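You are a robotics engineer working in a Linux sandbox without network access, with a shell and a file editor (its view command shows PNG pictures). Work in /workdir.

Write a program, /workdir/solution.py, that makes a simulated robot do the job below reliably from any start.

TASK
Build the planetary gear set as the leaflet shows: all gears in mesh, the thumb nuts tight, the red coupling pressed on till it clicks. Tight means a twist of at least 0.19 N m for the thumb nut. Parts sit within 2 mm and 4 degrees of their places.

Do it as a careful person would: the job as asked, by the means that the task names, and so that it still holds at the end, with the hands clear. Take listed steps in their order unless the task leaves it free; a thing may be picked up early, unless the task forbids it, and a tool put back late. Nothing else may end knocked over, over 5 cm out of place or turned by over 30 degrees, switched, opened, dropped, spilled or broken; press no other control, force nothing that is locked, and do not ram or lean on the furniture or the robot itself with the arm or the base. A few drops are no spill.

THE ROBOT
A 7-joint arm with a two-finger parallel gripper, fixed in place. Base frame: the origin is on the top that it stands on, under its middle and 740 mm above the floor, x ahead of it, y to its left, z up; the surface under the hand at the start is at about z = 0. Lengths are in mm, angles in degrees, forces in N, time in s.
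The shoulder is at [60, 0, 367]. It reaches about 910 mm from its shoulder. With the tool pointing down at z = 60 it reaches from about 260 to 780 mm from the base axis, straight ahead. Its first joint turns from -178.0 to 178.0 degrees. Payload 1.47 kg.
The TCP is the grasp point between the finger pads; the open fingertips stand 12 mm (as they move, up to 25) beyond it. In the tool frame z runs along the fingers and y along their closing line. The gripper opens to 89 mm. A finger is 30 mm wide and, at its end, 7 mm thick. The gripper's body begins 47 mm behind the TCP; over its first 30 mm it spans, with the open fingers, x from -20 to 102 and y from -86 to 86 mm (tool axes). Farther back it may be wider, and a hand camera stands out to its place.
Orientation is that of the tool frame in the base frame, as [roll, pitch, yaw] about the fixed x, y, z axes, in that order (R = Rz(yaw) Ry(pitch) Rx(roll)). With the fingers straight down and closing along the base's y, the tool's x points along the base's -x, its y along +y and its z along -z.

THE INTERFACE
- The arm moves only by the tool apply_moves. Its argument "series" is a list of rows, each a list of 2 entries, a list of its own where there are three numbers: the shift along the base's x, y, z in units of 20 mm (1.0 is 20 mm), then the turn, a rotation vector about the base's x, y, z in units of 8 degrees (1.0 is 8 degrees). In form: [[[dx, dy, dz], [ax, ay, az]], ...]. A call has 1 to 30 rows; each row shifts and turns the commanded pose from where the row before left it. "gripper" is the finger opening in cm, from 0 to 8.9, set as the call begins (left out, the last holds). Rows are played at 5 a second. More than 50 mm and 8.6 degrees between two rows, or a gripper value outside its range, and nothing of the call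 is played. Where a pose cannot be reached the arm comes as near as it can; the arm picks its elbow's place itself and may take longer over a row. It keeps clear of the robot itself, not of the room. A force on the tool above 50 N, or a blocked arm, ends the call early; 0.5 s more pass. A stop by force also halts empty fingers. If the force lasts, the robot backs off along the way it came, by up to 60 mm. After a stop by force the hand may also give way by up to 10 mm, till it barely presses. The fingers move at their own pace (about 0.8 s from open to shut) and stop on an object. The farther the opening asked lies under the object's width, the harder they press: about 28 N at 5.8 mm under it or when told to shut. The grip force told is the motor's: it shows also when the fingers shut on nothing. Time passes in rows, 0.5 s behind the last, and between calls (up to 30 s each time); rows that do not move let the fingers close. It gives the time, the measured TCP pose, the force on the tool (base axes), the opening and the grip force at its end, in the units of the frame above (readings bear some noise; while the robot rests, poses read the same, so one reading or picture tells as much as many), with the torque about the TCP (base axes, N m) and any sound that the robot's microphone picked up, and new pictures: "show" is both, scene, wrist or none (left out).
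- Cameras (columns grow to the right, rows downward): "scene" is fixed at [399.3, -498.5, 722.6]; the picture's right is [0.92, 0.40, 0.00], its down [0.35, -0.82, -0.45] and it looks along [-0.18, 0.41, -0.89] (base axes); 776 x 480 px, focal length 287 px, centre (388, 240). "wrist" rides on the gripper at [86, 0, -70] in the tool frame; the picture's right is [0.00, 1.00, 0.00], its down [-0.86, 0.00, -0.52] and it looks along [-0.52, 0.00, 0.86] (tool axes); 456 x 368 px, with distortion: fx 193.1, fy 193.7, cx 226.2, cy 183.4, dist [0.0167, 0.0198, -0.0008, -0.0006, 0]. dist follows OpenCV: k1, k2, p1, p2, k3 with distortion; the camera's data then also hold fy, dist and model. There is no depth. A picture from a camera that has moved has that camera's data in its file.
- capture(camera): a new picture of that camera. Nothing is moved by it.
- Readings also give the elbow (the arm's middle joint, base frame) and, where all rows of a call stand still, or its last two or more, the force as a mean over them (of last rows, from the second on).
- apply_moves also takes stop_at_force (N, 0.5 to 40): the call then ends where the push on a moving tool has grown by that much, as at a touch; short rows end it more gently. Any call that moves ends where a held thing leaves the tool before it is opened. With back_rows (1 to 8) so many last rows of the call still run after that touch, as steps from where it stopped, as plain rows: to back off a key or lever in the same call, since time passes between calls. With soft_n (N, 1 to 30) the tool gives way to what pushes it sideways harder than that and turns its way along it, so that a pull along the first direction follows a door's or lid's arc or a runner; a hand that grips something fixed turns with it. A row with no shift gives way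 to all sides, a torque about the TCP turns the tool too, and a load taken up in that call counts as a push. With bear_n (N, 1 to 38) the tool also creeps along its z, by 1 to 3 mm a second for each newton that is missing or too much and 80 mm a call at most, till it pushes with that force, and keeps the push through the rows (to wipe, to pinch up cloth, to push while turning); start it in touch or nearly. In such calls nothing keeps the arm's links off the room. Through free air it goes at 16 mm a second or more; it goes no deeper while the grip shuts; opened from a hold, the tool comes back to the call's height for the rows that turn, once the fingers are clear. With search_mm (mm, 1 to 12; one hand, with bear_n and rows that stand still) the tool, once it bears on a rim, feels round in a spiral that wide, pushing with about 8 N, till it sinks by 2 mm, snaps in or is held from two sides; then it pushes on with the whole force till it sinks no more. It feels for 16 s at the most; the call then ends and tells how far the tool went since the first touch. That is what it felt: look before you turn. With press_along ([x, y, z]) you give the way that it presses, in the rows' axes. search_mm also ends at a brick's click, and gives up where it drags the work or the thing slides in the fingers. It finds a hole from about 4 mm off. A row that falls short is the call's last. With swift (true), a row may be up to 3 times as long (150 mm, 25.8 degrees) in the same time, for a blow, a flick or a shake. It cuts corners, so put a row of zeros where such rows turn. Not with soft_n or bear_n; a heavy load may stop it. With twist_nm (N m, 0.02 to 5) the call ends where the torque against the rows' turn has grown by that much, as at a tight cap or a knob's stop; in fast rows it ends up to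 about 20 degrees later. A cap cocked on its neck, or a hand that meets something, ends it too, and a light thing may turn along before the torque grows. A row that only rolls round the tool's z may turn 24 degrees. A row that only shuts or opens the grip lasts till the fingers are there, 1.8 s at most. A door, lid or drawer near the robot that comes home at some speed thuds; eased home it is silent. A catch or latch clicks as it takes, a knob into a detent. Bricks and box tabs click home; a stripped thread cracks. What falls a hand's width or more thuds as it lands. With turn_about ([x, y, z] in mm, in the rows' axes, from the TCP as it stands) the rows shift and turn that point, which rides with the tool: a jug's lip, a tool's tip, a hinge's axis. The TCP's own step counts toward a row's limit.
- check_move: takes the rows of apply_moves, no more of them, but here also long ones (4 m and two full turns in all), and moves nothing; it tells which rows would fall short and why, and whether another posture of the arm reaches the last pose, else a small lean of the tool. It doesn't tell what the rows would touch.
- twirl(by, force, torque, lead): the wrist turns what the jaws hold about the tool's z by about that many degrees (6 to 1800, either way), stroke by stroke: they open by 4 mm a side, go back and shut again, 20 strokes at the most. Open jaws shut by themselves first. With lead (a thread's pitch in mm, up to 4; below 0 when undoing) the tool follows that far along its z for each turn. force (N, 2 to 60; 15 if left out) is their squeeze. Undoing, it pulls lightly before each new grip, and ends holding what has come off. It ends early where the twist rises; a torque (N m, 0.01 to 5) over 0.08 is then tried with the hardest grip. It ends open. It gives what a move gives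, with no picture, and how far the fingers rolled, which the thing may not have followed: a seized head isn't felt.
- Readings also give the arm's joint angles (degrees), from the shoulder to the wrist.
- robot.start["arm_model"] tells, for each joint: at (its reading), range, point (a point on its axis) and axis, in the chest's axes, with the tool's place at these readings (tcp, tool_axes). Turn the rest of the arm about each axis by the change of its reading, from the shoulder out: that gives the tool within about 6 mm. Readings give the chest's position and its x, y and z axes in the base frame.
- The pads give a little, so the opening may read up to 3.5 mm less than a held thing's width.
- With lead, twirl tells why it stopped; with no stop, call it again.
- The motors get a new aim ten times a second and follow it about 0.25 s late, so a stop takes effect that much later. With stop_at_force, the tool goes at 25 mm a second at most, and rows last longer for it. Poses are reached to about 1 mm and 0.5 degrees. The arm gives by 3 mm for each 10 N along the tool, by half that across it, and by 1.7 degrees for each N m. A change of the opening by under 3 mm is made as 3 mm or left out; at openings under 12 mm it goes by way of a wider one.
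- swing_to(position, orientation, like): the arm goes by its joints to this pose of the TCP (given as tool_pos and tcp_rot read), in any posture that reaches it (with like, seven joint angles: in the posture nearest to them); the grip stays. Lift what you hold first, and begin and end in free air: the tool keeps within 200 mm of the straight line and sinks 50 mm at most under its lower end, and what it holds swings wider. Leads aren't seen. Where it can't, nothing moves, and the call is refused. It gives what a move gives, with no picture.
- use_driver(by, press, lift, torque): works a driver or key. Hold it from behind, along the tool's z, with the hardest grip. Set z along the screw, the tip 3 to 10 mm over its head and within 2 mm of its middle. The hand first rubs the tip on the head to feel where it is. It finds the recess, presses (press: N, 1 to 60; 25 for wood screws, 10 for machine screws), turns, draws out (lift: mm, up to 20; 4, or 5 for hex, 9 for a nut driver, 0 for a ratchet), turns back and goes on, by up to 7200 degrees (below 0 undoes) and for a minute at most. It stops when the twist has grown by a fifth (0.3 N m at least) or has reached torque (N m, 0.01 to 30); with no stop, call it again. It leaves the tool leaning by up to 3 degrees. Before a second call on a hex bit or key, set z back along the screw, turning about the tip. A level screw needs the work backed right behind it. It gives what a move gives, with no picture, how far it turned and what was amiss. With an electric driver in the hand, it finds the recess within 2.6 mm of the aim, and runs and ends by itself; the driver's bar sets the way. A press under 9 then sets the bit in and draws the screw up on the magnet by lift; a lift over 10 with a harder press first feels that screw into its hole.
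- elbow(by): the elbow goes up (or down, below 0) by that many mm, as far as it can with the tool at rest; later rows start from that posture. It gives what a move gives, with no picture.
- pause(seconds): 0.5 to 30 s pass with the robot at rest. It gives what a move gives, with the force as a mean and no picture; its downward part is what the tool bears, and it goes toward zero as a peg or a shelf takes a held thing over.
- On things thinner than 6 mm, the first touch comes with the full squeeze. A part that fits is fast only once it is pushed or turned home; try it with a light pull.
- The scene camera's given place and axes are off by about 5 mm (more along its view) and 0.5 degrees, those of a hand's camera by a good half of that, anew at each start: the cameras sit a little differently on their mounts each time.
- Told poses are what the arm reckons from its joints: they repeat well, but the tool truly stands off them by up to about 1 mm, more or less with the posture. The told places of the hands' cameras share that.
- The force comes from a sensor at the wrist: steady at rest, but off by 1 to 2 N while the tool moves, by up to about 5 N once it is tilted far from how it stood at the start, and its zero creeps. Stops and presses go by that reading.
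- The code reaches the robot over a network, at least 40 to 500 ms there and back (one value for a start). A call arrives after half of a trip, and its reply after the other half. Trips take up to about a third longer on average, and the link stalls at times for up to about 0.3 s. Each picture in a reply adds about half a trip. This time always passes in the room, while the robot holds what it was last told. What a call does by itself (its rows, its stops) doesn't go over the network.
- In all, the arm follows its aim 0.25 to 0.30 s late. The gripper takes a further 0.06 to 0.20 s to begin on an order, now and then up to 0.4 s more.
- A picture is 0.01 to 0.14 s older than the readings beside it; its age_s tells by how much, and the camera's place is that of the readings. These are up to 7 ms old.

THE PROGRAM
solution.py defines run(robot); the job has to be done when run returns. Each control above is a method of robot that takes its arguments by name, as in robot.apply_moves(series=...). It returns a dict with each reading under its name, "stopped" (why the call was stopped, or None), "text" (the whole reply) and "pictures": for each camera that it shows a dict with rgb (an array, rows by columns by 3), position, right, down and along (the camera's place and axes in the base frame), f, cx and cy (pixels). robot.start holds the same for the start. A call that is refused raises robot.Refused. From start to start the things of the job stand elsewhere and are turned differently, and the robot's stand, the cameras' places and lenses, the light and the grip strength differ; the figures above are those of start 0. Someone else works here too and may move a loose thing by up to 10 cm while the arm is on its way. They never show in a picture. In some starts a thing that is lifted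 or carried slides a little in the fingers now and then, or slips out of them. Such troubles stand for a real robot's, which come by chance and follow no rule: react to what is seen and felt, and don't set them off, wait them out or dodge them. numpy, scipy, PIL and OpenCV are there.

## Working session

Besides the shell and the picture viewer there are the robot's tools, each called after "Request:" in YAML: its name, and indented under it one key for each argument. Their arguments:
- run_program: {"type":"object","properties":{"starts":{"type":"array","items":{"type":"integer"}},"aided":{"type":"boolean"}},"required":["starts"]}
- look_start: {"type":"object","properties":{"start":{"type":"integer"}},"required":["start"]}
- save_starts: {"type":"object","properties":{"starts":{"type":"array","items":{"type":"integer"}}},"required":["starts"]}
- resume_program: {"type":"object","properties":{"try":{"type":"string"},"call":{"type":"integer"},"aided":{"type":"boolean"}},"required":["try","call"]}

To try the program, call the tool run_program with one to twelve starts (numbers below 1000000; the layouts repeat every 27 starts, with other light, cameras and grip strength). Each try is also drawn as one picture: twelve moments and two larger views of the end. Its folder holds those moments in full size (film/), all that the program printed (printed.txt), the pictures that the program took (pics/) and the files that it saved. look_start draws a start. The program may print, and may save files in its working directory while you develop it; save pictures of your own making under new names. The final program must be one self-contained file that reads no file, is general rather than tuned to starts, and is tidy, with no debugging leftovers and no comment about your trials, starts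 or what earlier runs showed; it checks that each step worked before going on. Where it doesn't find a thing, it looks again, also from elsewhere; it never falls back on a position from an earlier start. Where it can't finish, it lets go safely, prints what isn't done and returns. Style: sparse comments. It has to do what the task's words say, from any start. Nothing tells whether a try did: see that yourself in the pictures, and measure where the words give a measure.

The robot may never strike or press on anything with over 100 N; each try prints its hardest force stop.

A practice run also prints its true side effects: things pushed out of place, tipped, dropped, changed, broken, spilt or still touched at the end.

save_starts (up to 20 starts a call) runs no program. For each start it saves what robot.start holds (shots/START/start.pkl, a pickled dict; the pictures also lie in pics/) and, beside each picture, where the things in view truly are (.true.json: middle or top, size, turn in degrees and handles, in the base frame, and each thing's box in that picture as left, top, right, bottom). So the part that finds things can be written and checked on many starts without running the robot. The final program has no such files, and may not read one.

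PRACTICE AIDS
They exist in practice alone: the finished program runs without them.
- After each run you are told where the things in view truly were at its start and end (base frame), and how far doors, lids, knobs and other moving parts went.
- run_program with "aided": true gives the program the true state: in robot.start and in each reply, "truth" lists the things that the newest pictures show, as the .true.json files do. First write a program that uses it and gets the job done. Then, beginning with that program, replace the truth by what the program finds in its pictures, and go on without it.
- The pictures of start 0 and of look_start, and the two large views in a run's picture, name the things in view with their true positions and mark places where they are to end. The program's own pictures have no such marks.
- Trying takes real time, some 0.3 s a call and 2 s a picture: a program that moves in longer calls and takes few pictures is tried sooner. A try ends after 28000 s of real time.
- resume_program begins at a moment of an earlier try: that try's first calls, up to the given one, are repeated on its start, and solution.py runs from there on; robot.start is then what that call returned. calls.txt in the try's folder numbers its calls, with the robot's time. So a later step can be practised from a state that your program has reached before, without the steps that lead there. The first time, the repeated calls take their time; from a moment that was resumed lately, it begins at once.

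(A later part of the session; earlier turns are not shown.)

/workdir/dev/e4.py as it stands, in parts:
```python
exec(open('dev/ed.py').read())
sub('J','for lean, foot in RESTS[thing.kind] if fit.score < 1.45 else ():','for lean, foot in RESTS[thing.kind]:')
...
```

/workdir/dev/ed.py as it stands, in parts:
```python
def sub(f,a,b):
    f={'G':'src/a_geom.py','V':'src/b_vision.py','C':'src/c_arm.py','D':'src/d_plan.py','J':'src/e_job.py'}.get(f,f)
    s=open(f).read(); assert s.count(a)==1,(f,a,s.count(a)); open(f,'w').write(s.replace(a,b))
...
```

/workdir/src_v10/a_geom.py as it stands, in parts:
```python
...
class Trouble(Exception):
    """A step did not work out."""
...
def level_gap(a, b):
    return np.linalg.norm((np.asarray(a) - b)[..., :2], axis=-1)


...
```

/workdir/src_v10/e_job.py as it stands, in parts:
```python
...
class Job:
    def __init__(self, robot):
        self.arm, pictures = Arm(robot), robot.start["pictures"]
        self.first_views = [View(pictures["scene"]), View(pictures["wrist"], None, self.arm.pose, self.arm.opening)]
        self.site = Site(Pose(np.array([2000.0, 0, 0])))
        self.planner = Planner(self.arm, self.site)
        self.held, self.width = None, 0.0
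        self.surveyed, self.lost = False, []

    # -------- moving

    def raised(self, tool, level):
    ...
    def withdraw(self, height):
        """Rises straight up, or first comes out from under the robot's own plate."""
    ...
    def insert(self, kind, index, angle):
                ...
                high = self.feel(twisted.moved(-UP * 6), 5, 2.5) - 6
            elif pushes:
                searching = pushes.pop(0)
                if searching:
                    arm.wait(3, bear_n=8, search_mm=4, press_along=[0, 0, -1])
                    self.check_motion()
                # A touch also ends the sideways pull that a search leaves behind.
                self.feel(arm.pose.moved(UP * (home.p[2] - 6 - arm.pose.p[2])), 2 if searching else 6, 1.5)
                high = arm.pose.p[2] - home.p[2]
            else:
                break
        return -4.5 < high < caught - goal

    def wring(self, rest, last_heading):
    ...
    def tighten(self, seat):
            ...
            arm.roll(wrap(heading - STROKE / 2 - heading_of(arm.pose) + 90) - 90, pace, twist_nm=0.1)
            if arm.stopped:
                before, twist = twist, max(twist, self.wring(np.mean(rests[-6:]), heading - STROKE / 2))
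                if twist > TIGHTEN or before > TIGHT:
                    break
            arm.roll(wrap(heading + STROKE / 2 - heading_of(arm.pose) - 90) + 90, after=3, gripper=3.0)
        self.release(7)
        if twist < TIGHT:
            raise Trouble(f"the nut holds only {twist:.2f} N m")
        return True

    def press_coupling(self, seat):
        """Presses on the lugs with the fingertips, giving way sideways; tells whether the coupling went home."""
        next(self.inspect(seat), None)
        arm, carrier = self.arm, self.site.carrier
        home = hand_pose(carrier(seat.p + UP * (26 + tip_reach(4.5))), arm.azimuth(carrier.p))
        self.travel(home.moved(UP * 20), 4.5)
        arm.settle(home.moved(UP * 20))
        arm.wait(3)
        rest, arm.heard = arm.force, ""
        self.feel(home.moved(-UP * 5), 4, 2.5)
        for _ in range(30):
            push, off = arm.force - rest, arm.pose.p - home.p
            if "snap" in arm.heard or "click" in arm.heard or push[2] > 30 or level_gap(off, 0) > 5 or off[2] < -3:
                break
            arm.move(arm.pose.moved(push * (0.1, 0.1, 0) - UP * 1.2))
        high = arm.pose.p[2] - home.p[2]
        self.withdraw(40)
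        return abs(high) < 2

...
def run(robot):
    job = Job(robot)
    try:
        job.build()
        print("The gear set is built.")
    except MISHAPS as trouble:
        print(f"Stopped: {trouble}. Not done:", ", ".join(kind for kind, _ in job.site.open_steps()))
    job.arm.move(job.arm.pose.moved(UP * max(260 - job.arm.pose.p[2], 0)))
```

View /workdir/runs/027_start1001/film.png

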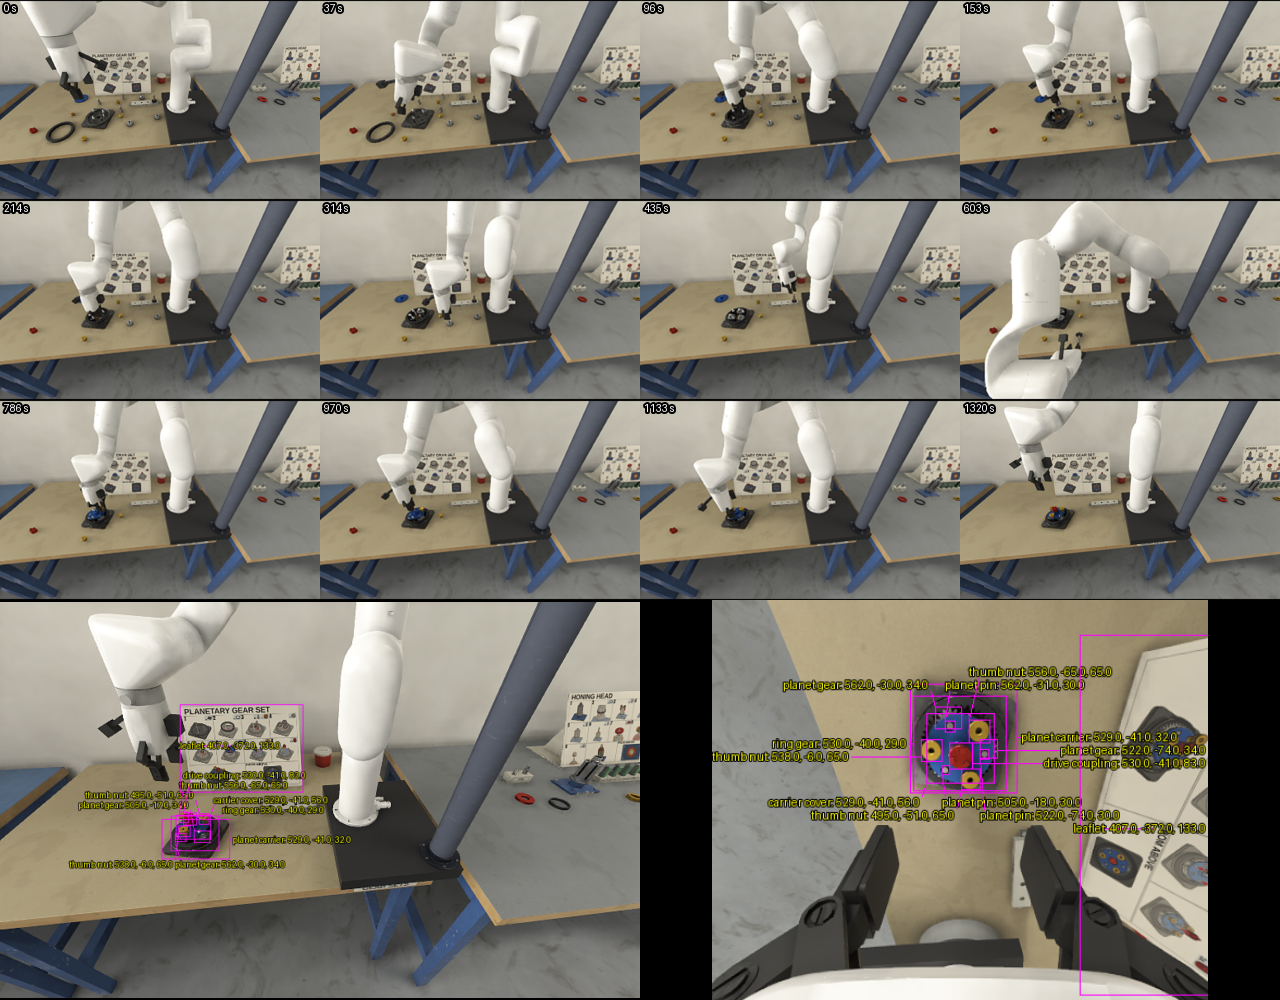

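```bash
cd /workdir && python3 - <<'EOF'
exec(open('dev/ed.py').read())
sub('J','''        self.surveyed, self.lost = False, []

    # -------- moving''','''        self.surveyed, self.lost = False, []
        self.twists, self.clicked = [], False

    # -------- moving''')
sub('J','''            raise Trouble(f"the nut holds only {twist:.2f} N m")
''','''            raise Trouble(f"the nut holds only {twist:.2f} N m")
        self.twists.append(twist)
''')
sub('J','''            push, off = arm.force - rest, arm.pose.p - home.p
            if "snap" in arm.heard or "click" in arm.heard or push[2] > 30 or level_gap(off, 0) > 5 or off[2] < -3:
''','''            push, off = arm.force - rest, arm.pose.p - home.p
            snapped = "snap" in arm.heard or "click" in arm.heard
            if snapped or push[2] > 30 or level_gap(off, 0) > 5 or off[2] < -3:
''')
sub('J','''        high = arm.pose.p[2] - home.p[2]
        self.withdraw(40)
        return abs(high) < 2
''','''        high = arm.pose.p[2] - home.p[2]
        self.clicked |= snapped
        self.withdraw(40)
        return abs(high) < 2
''')
sub('J','''        print("The gear set is built.")
''','''        twists = ", ".join(f"{twist:.2f}" for twist in job.twists)
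        print(f"The gear set is built. The nuts hold {twists} N m; the coupling",
              "clicked home." if job.clicked else "is home, though no click was heard.")
''')
EOF
dev/build.sh && python3 dev/mock.py 5 | tail -3; dev/build.sh final; python3 dev/lint.py; sed -n 1,490p src/d_plan.py
```

```text
== 5 14
The gear set is built. The nuts hold 0.33, 0.33, 0.33 N m; the coupling clicked home.
   cpu 41 clock 950 calls 599 pics 72: bush r114 cost 40 tilt 35 lean 0; setdown bush 0; pin r715 cost 2 tilt 5 lean 0; planet r770 cost 28 tilt 20 lean 0; sun r728 cost -2 tilt 10 lean 0; cover r219 cost 25 tilt 15 lean 0
long lines 0


# ---------------------------------------------------------------- the work place

def hand_boxes(opening):
    """Low and high corners of boxes around the hand, in the tool frame; the six of the fingers first."""
    y, z = opening / 2, tip_reach(opening)
    finger = [(15, y + 7.5, z - 9, z), (15, y + 13.5, z - 38, z - 9), (16, y + 22, z - 55, z - 38)]
    boxes = [[(-x, min(side * y, side * out), top), (x, max(side * y, side * out), tip)]
             for x, out, top, tip in finger for side in (-1, 1)]
    rest = [(-22, 22, max(y + 47, 64), -85, -30), (-34, 40, 64, -140, -45), (-60, -30, 36, -114, -66),
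            (74, 114, 26, -94, -51), (38, 80, 14, -117, -78), (-48, 48, 48, -200, -140),
            (-122, 50, 75, -300, -200)]
    return np.array(boxes + [[(x0, -half, z0), (x1, half, z1)] for x0, x1, half, z0, z1 in rest])


def corners(boxes):
    return np.vstack([grid(*box.T) for box in boxes])


def box_gap(pose, boxes, points):
    """The least distance between boxes and points, up to 25 mm."""
    local, least = (points - pose.p) @ pose.R, 25.0
    for low, high in boxes:
        near = local[(local[:, 2] > low[2] - least) & (local[:, 2] < high[2] + least)]
        if len(near):
            outside = np.maximum(np.maximum(low - near, near - high), 0)
            least = min(least, float(np.sqrt(np.einsum("ij,ij->i", outside, outside).min())))
    return least


def stand_points():
    """The robot's own plate, pedestal and column."""
    plate = PLATE[(PLATE[:, 2] == 100) | (abs(PLATE[:, 0]) > 136) | (abs(PLATE[:, 1] - 42.5) > 170)]
    angles = np.arange(0, 360, 5.0)
    return np.vstack([plate] + [polar(PEDESTAL, angles, z) for z in range(0, 65, 8)]
                     + [polar(65, angles, z) + (60, 0, 0) for z in range(100, 400, 20)])


def leaflet_points():
    """The leaflet's stand, with its foot along x and its face leaning back along y."""
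    points = grid(np.arange(-210, 211, 7.0), np.arange(0, 197, 7.0), np.arange(0, 267, 7.0))
    x, y, z = points.T
    return points[(y > 0.51 * z - 4) & (y < 197 - 0.22 * z) & ((y < 0.51 * z + 3) | (abs(x) == 210))]


# The height of each part's foot: when it is home, where the hand lets go of it,
# up to which it is caught and cannot fall, and just clear of what it fits into.
HEIGHTS = {"ring": (22, 24.8, 29.5, 32), "bush": (7, 7, 13.3, 19), "pin": (5, 5, 13.2, 19),
           "planet": (22, 22, 48, 60), "sun": (13, 13, 21, 32), "cover": (48, 48, 62, 87),
           "nut": (53, 60, 62.5, 70), "coupling": (69.3, 73, 76, 87)}
MAP_TICKS = np.arange(-960, 960, 4.0)
# Ratings of what is seen, and how crisp the edges of a part are from close by if it rests as supposed.
SURE, DOUBTFUL, STRAY = 0.95, 0.62, 0.36
CRISP = {"pin": 0.29, "sun": 0.29, "planet": 0.43}


def seat_spot(kind, index):
    spots = {"pin": PIN_SPOTS, "planet": PIN_SPOTS, "nut": POST_SPOTS}.get(kind, np.zeros((1, 3)))
    return spots[index] + UP * HEIGHTS[kind][0]


class Site:
    """The bench, the carrier, the parts built onto it (in its frame) and the loose parts."""

    def __init__(self, carrier):
        self.carrier, self.built, self.loose, self.racks, self.dismissed = carrier, [], [], [], []
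        self.stand, self.leaflet, self.bumps, self.hints = stand_points(), np.zeros((0, 3)), [], []
        self.margins = np.full((len(MAP_TICKS),) * 2, 99, np.float32)

    def assembly(self, without=None):
        shape = SHAPES["carrier"]
        for part in self.built:
            shape = shape if part is without else shape.plus(part.shape, part.pose)
        return shape

    def seat(self, kind, index=0):
        """Where a part belongs in the carrier's frame; gears are turned so as to mesh."""
        yaw, way = 0.0, bearing(PIN_SPOTS[index])
        if kind in ("planet", "sun"):
            yaw = way + (self.built[0].pose.yaw - way) * TEETH["ring"] / TEETH["planet"]
        if kind == "sun":
            yaw = way + (180 - (yaw - way - 180) * TEETH["planet"]) / TEETH["sun"]
        return Pose(seat_spot(kind, index), spin(yaw))

    def open_steps(self):
        fitted = lambda kind, index: any(part.kind == kind and level_gap(part.pose.p, seat_spot(kind, index)) < 1
                                         for part in self.built)
        return [step for step in STEPS if not fitted(*step)]

    def doubts(self, thing):
        """How often a part was expected like this and was not there."""
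        return sum(other.kind == thing.kind and level_gap(other.middle, thing.middle) < 8
                   and abs(other.pose.lean - thing.pose.lean) < 20 for other in self.dismissed)

    def wanted(self, kind):
        return COUNTS[kind] - sum(part.kind == kind for part in self.built)

    def count(self, kind, least=0.0):
        return sum(thing.kind == kind and thing.score > least for thing in self.loose)

    def things(self):
        """All that is known to be on the bench, in the base frame."""
        built = [Thing(part.kind, self.carrier @ part.pose) for part in self.built]
        return [Thing("carrier", self.carrier)] + built + self.racks + self.loose

    def obstacles(self, without=(), near=None):
        points = np.vstack([self.stand, self.leaflet] + self.bumps
                           + [thing.skin for thing in self.things() if thing not in without])
        return points if near is None else points[level_gap(points, near) < 400]

    def margin(self, points):
        """How far the points lie inside the bare bench; below zero over its edge or a strange thing."""
        return View.sample(self.margins, (points[..., 1::-1] - MAP_TICKS[0]) / 4)

    def vacant(self, spot, but=None):
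        return (all(other is but or level_gap(other.skin, spot).min() > 7 for other in self.loose)
                and (level_gap(self.leaflet, spot) > 14).all())

    def footprint(self, inside, *outsides):
        """Where on the map some points fall best on a strange thing and others on the bench, and how well."""
        def best(centres, yaws):
            share = lambda zone, yaw: ramp(self.margin(centres[:, None] + zone @ spin(yaw).T), -6, 6).mean(1)
            scores = np.array([(1 - share(inside, yaw)) * np.prod([share(zone, yaw) for zone in outsides], 0)
                               for yaw in yaws])
            i, j = np.unravel_index(scores.argmax(), scores.shape)
            return centres[j], yaws[i], scores[i, j]

        centre, yaw, _ = best(unit(self.carrier.p) * 480 + disc(450, 10), np.arange(0, 360, 5.0))
        centre, yaw, score = best(centre + disc(16, 1.5), yaw + np.arange(-5, 5.1, 0.5))
        return Pose(centre, spin(yaw)), score

    def find_furniture(self, views):
        """Places the leaflet, whose drawings must not be taken for parts, and the rack."""
        row = lambda half, *ys: grid(np.linspace(-half, half, 10), ys, [0])
        pose, score = self.footprint(row(200, 6, 50, 120), row(200, -6, -14), grid([-245, -222, 222, 245], [8], [0]))
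        if score > 0.6:
            self.leaflet = pose(leaflet_points() - (0, 5, 0))
            for view in views:
                view.hide(self.leaflet[self.leaflet[:, 2] > 15])
        pose, _ = self.footprint(row(90, -12, 0, 12), row(90, -28), row(90, 28), grid([-110, 110], [-30, 0, 30], [0]))
        shape = SHAPES["rack"]
        pose = edge_search(views, shape, spun(pose, range(-6, 7)), disc(12, 1.5))
        pose = edge_fit(views, shape, pose, freedom(2, 2, yaw=1))
        if edge_scores(views, shape, pose)[0] > 0.4:
            self.racks = [Thing("rack", pose)]

    def survey(self, views):
        """Maps the bare bench and finds the parts that are still wanted."""
        points = grid(MAP_TICKS, MAP_TICKS, [0])
        bare = np.max([view.sample(view.colours[BENCH], view.pixel(points))
                       * (level_gap(points, view.eye) < 2.5 * view.eye[2]) for view in views], 0) > 0.6
        bare = cv2.morphologyEx(bare.reshape(self.margins.shape).astype(np.uint8), cv2.MORPH_OPEN, np.ones((3, 3)))

        def draw_margins(things):
            known = np.zeros_like(bare)
            for thing in things:
                known[tuple(np.clip((thing.skin[:, :2].T - MAP_TICKS[0] + 2) // 4, 0, len(known) - 1).astype(int))] = 1
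            image = cv2.medianBlur(bare | cv2.dilate(known, np.ones((5, 5))), 3)
            self.margins = 4 * (cv2.distanceTransform(image, cv2.DIST_L2, 3)
                                - cv2.distanceTransform(1 - image, cv2.DIST_L2, 3))

        def bench_around(spot, radius):
            return float((self.margin(spot + polar(radius, np.arange(0, 360, 10.0))) > 0).mean())

        def plausible(spot, radius):
            aside = np.cross(unit(self.carrier.p), spot)[2]
            on_carrier = abs(self.carrier.inverse()(spot)[:2]).max() < 72
            return abs(aside) < 420 and not on_carrier and self.vacant(spot) and bench_around(spot, radius + 22) > 0.3

        def missing(kind):
            return self.count(kind) < self.wanted(kind)

        self.loose = []
        draw_margins([Thing("carrier", self.carrier)])
        self.find_furniture(views)
        for least in (SURE, DOUBTFUL):
            draw_margins(self.things())
            found = [thing for kind in filter(missing, COUNTS)
                     for thing in detect(views, kind, unit(self.carrier.p) * 500, plausible)]
            for thing in found:
                reach = level_gap(thing.skin, thing.middle).max()
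                hemmed = max(0.8 - bench_around(thing.middle, reach + 10), 0)
                thing.score -= 0.05 + hemmed if thing.lying else hemmed * (least < SURE)
                thing.score -= 0.3 * self.doubts(thing)
            for thing in sorted(found, key=lambda thing: -thing.score):
                if thing.score > least and missing(thing.kind) and self.vacant(thing.middle):
                    self.loose.append(thing)
        self.hints = sorted((thing for thing in found if self.vacant(thing.middle)), key=lambda thing: -thing.score)
        draw_margins(self.things())


# ---------------------------------------------------------------- planning

# Where a part can be gripped from the sides, best first: the width, and from where to where along its axis.
BARRELS = {"ring": [(15.7, 0, 14)], "bush": [(24, 7.5, 14.4), (18, 0, 7.5)], "pin": [(12, 17, 48), (20, 9, 16.2)],
           "planet": [(22, 14, 24.6), (42, 0, 14)], "sun": [(12, 25, 67.5), (34, 10, 24)], "cover": [(30, 6, 17.6)],
           "nut": [(25, 13, 23.4), (14, 0, 12)], "coupling": [(28, 0, 19.6)]}
# Where it can be gripped by two flat faces: their radius and their heights.
FACES = {"bush": [(9, 0, 15)], "pin": [(4.5, 0, 50)], "planet": [(11, 0, 25), (20, 0, 14)],
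         "sun": [(4.5, 0, 69), (16, 10, 24)], "cover": [(45, 0, 6)], "nut": [(7, 0, 24)], "coupling": [(13, 0, 26)]}
# How far above its foot the fingertips have to stay while it is fitted.
CLEAR = {"ring": 0.7, "bush": 8.5, "pin": 33, "planet": 15.4, "sun": 37, "cover": 9.6, "nut": 9, "coupling": 5}
# From what lean it still falls upright.
TIPPING = {"bush": 20, "planet": 25, "cover": 40, "nut": 10, "coupling": 25}
RING_WALL = 56.8
# The cost of a hold that can slide a part but not lift it.
SLIDING = 1000
TURNS = np.array([spin(angle) for angle in range(0, 360, 10)])


@dataclass
class Hold:
    """A part's attitude in the tool frame, with the places that its foot can have there."""
    width: float
    R: np.ndarray
    feet: np.ndarray
    costs: np.ndarray


@dataclass
class Grasp:
    tool: Pose
    hover: Pose
    held: Pose
    width: float
    opening: float
    cost: float


def hand_bottom(attitude, opening):
    """The height of the hand's lowest point from the TCP, with a margin for its body."""
    heights = corners(hand_boxes(opening)) @ attitude[2]
    return min(heights[:16].min(), heights[16:].min() - 3)


def hand_gaps(boxes, points, feet, most):
    """The distance between boxes and points that are given from a part's foot, for each place of that foot."""
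    least = np.full(len(feet), most)
    for low, high in boxes:
        near = points[((points > low - most - feet.max(0)) & (points < high + most - feet.min(0))).all(1)]
        squares = 0
        for k in range(3):
            values, index = np.unique(feet[:, k], return_inverse=True)
            local = (near[:, k] + values[:, None]).astype(np.float32)
            squares = squares + (np.maximum(np.maximum(low[k] - local, local - high[k]), 0) ** 2)[index]
        least = np.minimum(least, np.sqrt(squares.min(1, initial=most ** 2)))
    return least


def let_down(R, lean):
    """The hand's attitude that gives a lean to a part whose attitude in the tool frame is R."""
    axis = FINGERS_DOWN @ R[:, 2]
    way = int(abs(axis[1]) > 0.7)
    attitude = turn(polar(wrap(lean - np.degrees(np.arctan2(axis[way], axis[2]))), 90 * way + 90)) @ FINGERS_DOWN
    return attitude if lean else turn(np.degrees(np.cross(attitude @ R[:, 2], UP))) @ attitude


def let_go_costs(kind, R, width, feet):
    """For each lean at which a held part can be let go, the cost of that and of what it settles into."""
    leans = {lean: 0.6 * lean + 6 * bool(lean) for lean in range(0, TIPPING.get(kind, 0) + 1, 5)}
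    leans.update({lean: max(40 + 0.5 * lean, 1.3 * lean - 32) for lean, _ in RESTS[kind] if lean})
    leans.update({100: 95} if 90 in leans else {})
    for lean in {*leans, *(-lean for lean in leans)}:
        attitude = let_down(R, lean)
        tilt = Pose(0, -attitude).lean
        if tilt < 66:
            fall = feet @ attitude[2] + (SHAPES[kind].skin @ (attitude @ R)[2]).min() - hand_bottom(attitude, width + 6)
            most, spare = (7, 0) if lean or kind in TIPPING else (0, 0.15 * tilt)
            costs = leans[abs(lean)] + 0.1 * tilt + 0.5 * max(tilt - 45, 0) + 3 * np.maximum(fall + spare, 0)
            yield lean, np.where(fall < most, costs, np.inf)


def contacts(kind):
    """Ways to put a part between the pads: width, attitude in the tool frame, middle points of contact and cost."""
    for rank, (width, first, last) in enumerate(BARRELS[kind]):
        for swivel, side in product(range(-180, 180, 5), (RING_WALL, -RING_WALL) if kind == "ring" else (0,)):
            yield width, FINGERS_DOWN @ turn([0, swivel, 0]), grid([0], [side], np.arange(first, last, 0.5)), 8 * rank
    for (radius, first, last), side in product(FACES.get(kind, ()), (90, -90)):
        yield last - first, turn([side, 0, 0]), disc(radius, 2) + UP * (first + last) / 2, 25


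@cache
def holds(kind):
    """All holds that bite well enough and from which the part can be set down."""
    found, skin = [], SHAPES[kind].skin
    for width, R, spots, cost in contacts(kind):
        reach, centre = tip_reach(width), spots.mean(0)
        span = np.linalg.norm(spots - centre, axis=1).max()
        xs, depths = np.arange(-60, 61, 2.5), centre[2] - CLEAR[kind] + np.arange(-60, 60) * 1.3
        feet = grid(xs[abs(xs) < span + 13], [0], reach - depths[(depths > -span) & (depths < 24)]) - R @ centre
        x, _, z = np.moveaxis(spots @ R.T + feet[:, None], -1, 0)
        bitten = (abs(x) < 13.5) & (z < reach + 0.01) & (z > reach - 32)
        bite = np.minimum(bitten.sum(1) / 2, 30)
        x, depth = ((bitten * each).sum(1) / np.maximum(bitten.sum(1), 1) for each in (x, reach - z))
        tips = hand_bottom(R.T, width) - feet @ R[:, 2]
        fits = (R[2, 2] < -0.93) & (tips > CLEAR[kind] - 0.1) & (cost == 0)
        # Held near the pads' edge, the bush gets past the posts.
        aside = 10 * (kind == "bush") * fits
        costs = (cost + 15 * ~fits + 2.5 * np.maximum(12 - bite, 0) - 0.2 * bite + 0.3 * abs(x - aside)
                 + 2 * np.maximum(abs(x) - 10, 0) + 2 * np.maximum(6 - depth, 0) - 0.02 * depth
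                 + SLIDING * (kind == "ring") * ((R[2, 2] > -0.999) | (bite < 10.5)))
        costs += np.min([each for _, each in let_go_costs(kind, R, width, feet)] + [np.inf + 0 * costs], 0)
        good = np.isfinite(costs) & (bite >= 5) & (depth > 2)
        if good.any() and kind != "ring":
            good[good] = hand_gaps(hand_boxes(width + 1.6), skin @ R.T, feet[good], 1.0) > 0.5
        if good.any():
            found.append(Hold(width, R, feet[good], costs[good]))
    return found


class Planner:
    def __init__(self, arm, site):
        self.arm, self.site = arm, site

    def reach_cost(self, tool):
        spare, roll = self.arm.spare_reach(tool), abs(wrap(heading_of(tool) - self.arm.azimuth(tool.p)))
        if not 8 < spare < 488 or roll > 145:
            return np.inf
        sideways = np.cross(polar(1, self.arm.azimuth(tool.p)), tool.axis)[2]
        return 0.5 * max(30 - spare, 0) + 0.3 * max(spare - 440, 0) + 0.06 * roll + 15 * abs(sideways)

    def room_cost(self, tools, opening, obstacles):
        boxes = hand_boxes(opening)
        gap = min(box_gap(tool, boxes, obstacles) for tool in tools)
        if gap < 1:
            return np.inf
        points = tools[0](corners(boxes))
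        overhang = np.maximum(8 - self.site.margin(points) - 0.4 * points[:, 2], 0)
        return 3 * max(8 - gap, 0) + min(1.5 * overhang[:48].max(), 30) + min(0.3 * overhang[48:].max(), 25)

    def attitudes(self, thing):
        """The holds on a part with the hand's attitudes for them and their least costs, cheapest first."""
        axis = thing.pose.axis
        frames = tilting(axis) @ spin(bearing(axis) if thing.lying else self.arm.azimuth(thing.middle)) @ TURNS
        options = []
        for hold in holds(thing.kind):
            hands = frames @ hold.R.T
            tilts, slants = np.degrees(np.arccos(np.clip(-hands[:, 2, 2], -1, 1))), abs(hands[:, 2, 1])
            steady = (hands * self.arm.pose.R).sum((1, 2)) > 2.989
            costs = 0.25 * tilts + 4 * (tilts > 2) + 40 * slants - 4 * steady
            options += [(costs[k] + hold.costs.min(), costs[k], hold, hands[k]) for k in np.flatnonzero(tilts < 63)]
        return sorted(options, key=lambda option: option[0])

    def grasps(self, thing, without=(), count=6, bound=SLIDING / 2):
        """The best few grasps that are in reach and clear of everything else."""
        obstacles, foot, found = self.site.obstacles([thing, *without], thing.middle), thing.pose.p, []
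        close = obstacles[(level_gap(obstacles, thing.middle) < thing.shape.radius + 45) & (obstacles[:, 2] < 100)]
        top = max(thing.skin[:, 2].max(), close[:, 2].max(initial=0) * thing.stray)
        for least, cost, hold, R in self.attitudes(thing):
            if least > bound:
                break
            costs = hold.costs + cost + self.reach_cost(Pose(foot - R @ hold.feet[hold.costs.argmin()], R))
            good = (costs < bound) & (foot[2] - hold.feet @ R[2] + hand_bottom(R, hold.width) > 0.5)
            if not good.any():
                continue
            fingers = np.vstack([hand_boxes(hold.width + extra)[:4] for extra in (0, 4)])
            gaps = hand_gaps(fingers, (close - foot) @ R, hold.feet[good], 5.0)
            best = np.argmin(costs[good] - 3 * gaps + 1e6 * (gaps < 1))
            if gaps[best] < 1:
                continue
            held = Pose(hold.feet[good][best], hold.R)
            tool = Pose(foot - R @ held.p, R)
            back = -tool.axis * max(top + 14 - tool([0, 0, 25])[2], 30) / -tool.axis[2]
            path = [tool.moved(back * share) for share in (0, 0.25, 0.5, 1)]
            path += [path[3].moved(UP * z) for z in (30, 60) if self.arm.radius(tool.p) < 330]
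            cost, extra = min((self.room_cost(path, hold.width + extra, obstacles) + cost, extra)
                              for extra, cost in ((14, 0), (7, 8), (4, 25)))
            cost += costs[good][best]
            if cost < bound and np.isfinite(self.reach_cost(path[3])):
                found.append(Grasp(tool, path[3], held, hold.width, hold.width + extra, cost))
                found = sorted(found, key=lambda grasp: grasp.cost)[:count]
                bound = found[-1].cost if len(found) == count else bound
        return found

    def lookouts(self, spot):
        """Free poses of the hand from which its camera sees a spot from five well spread directions."""
        obstacles, options = self.site.obstacles(near=spot), []
        floor = max(obstacles[(level_gap(obstacles, spot) < 60) & (obstacles[:, 2] < 99), 2].max(initial=0) + 25, 75)
        boxes = hand_boxes(89)
        for roll, tilt, distance in product(range(-135, 136, 45), range(-30, 46, 15), (70, 95, 125, 160)):
            tool = hand_pose(spot, self.arm.azimuth(spot) + roll, tilt)
            tool = tool.moved(-tool.R @ (30, 0, distance))
            way, points = unit(tool([86, 0, -70]) - spot), tool(corners(boxes))
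            cost = 0.3 * self.reach_cost(tool) + 0.15 * distance + 0.1 * abs(tilt) + 200 * max(0.8 - way[2], 0)
            cost += 0.3 * max((30 - self.site.margin(points) - 0.4 * points[:, 2]).max(), 0)
            if np.isfinite(cost) and points[:, 2].min() > floor and box_gap(tool, boxes, obstacles) > 15:
                options.append((tool, way, cost))
        chosen = []
        apart = lambda way: min([40] + [np.degrees(np.arccos(min(way @ other, 1))) for _, other, _ in chosen])
        while options and len(chosen) < 5:
            chosen.append(options.pop(int(np.argmax([apart(way) - cost for _, way, cost in options]))))
        return sorted((tool for tool, _, _ in chosen), key=lambda tool: wrap(heading_of(tool) - self.arm.azimuth(spot)))

    def fitting(self, held, width, seat):
        """The best pose of the hand for putting the held part onto its seat, as a turn about the seat's axis."""
        if held.pose.lean < 158:
            return None
        step = PERIODS[held.kind] if held.kind in ("planet", "sun", "cover") else 4
        obstacles, best = self.site.obstacles(near=seat.p), (np.inf, None)
        lift = UP * (4 if held.kind == "ring" else 0.5)
        for angle in np.arange(0, 360, step):
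            tool = spun(seat, [angle])[0] @ held.pose.inverse()
            cost = self.reach_cost(tool) + 0.02 * np.linalg.norm(turn_between(tool.R, self.arm.pose.R))
            if cost < best[0]:
                tools = [tool.moved(lift + UP * height) for height in (0, 4, 12)]
                cost += self.room_cost(tools, width + 6, obstacles) + self.room_cost(tools[1:], width + 6, obstacles)
                best = min(best, (cost, angle), key=lambda pair: pair[0])
        return best[1]

    @staticmethod
    def rest_pose(held, width, lean, spot, heading):
        """The hand's pose that sets the held part on a spot with a given lean."""
        tool = Pose(np.zeros(3), spin(heading) @ let_down(held.pose.R, lean))
        part = Thing(held.kind, tool @ held.pose)
        lowest = min(part.skin[:, 2].min(), hand_bottom(tool.R, width))
        return tool.moved((spot - part.middle) * (1, 1, 0) - UP * lowest)

    def resting_place(self, held, width, shunned, reachable):
        """The lean, a bare spot away from a shunned one, and the hand's heading for setting a part down."""
        arm, obstacles, centre = self.arm, self.site.obstacles(), self.site.carrier.p
        headings = arm.azimuth(centre) + np.arange(-45, 46, 3.0)
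        spots = np.vstack([polar(radius, headings) for radius in range(310, 660, 20)]) + arm.shoulder * (1, 1, 0)
        low = obstacles[obstacles[:, 2] < 70][::3]
        room = np.minimum(self.site.margin(spots), [level_gap(low, spot).min() for spot in spots])
        costs = 0.03 * level_gap(spots, centre) + 0.02 * level_gap(spots, arm.pose.p)
        costs += 60 * (level_gap(spots, arm.pose.p) < 50)
        if shunned is not None:
            costs += np.maximum(250 - level_gap(spots, shunned), 0)
        leans = sorted(let_go_costs(held.kind, held.pose.R, width, held.pose.p[None]), key=lambda option: option[1][0])
        best, place, tries = np.inf, None, 0
        for lean, (extra,) in leans:
            # A part that does not end upright has to lie so that the next grasp can raise it.
            lying = abs(lean) > 60
            spare = room - max(held.shape.radius, held.shape.height / 2 * lying)
            options = [(extra + costs[k] + 0.8 * max(45 - spare[k], 0), k, roll)
                       for k in np.flatnonzero(spare > 10) for roll in range(-135, 136, 27)]
            for cost, k, roll in sorted(options, key=lambda option: option[0] + 60 * lying * RANDOM.random()):
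                if cost >= best or (place and tries > 40):
                    continue
                option = (lean, spots[k], arm.azimuth(spots[k]) + roll)
                tool = self.rest_pose(held, width, *option)
                cost += self.reach_cost(tool)
                cost += self.room_cost([tool], width + 12, obstacles) if cost < best else 0
                if cost < best and lying:
                    tries += 1
                    resting = Thing(held.kind, tool @ held.pose).settled()
                    again = self.grasps(resting, count=1, bound=min(best - cost, 250))
                    cost += again[0].cost if again else 250
                if cost < best and reachable(tool):
                    best, place = cost, option
        if place is None:
            raise Trouble(f"there is no free spot for the {held.kind}")
        return place

    def nudge(self, thing):
        """A pose of the shut fingers on top of a part, and a shift that draws it out of its corner."""
        obstacles, skin, middle = self.site.obstacles([thing], thing.middle), thing.skin, thing.middle
        obstacles = obstacles[(level_gap(obstacles, middle) < 90) | (obstacles[:, 2] > 45)]
        walls, tools = obstacles[obstacles[:, 2] > skin[:, 2].min() + 3], []
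        for roll, x, y in product(range(-135, 136, 15), (-12, 0, 12), (-6, 0, 6)):
            tool = hand_pose(middle, self.arm.azimuth(middle) + roll)
            tool = tool.moved(tool.R @ (x, y, 0))
            under = skin[(abs(tool.inverse()(skin)[:, :2]) < (14, 8)).all(1), 2]
            if len(under) and np.isfinite(self.reach_cost(tool)):
                tool.p[2] = under.max() + tip_reach(5)
                tools.append((0.5 * np.hypot(x, y) + self.room_cost([tool], 5, obstacles), tool))
        tools = [pair for pair in sorted(tools, key=lambda pair: pair[0]) if np.isfinite(pair[0])][:30]
        roomy = lambda shift: level_gap(walls, middle + shift).min(initial=60) + 8 * RANDOM.random()
        for shift in sorted(polar(22, np.arange(0, 360, 20)), key=roomy, reverse=True):
            for _, tool in tools:
                if np.isfinite(self.room_cost([tool.moved(shift * k / 3) for k in (1, 2, 3)], 5, obstacles)):
                    return tool, shift
        return None

    def drag(self, ring):
        """A short way along which the ring can slide into easy reach."""
        obstacles, options = self.site.obstacles([ring], ring.middle), []
        for angle, length in product(range(0, 360, 15), range(25, 130, 10)):
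            shift = polar(length, angle)
            way = ring.middle + np.linspace(0.2, 1, 5)[:, None] * shift
            gap = min(self.site.margin(way).min(), min(level_gap(obstacles, spot).min() for spot in way)) - 65
            if 240 < self.arm.radius(way[-1]) < 745 and gap > 2:
                options.append((0.2 * length + max(20 - gap, 0), shift))
        return min(options, key=lambda option: option[0])[1] if options else None
```

```bash
cd /workdir && cp -r src src_v11; tail -12 solution.py
```

```text
def run(robot):
    job = Job(robot)
    try:
        job.build()
        twists = ", ".join(f"{twist:.2f}" for twist in job.twists)
        print(f"The gear set is built. The nuts hold {twists} N m; the coupling",
              "clicked home." if job.clicked else "is home, though no click was heard.")
    except MISHAPS as trouble:
        print(f"Stopped: {trouble}. Not done:", ", ".join(kind for kind, _ in job.site.open_steps()))
    job.arm.move(job.arm.pose.moved(UP * max(260 - job.arm.pose.p[2], 0)))
```

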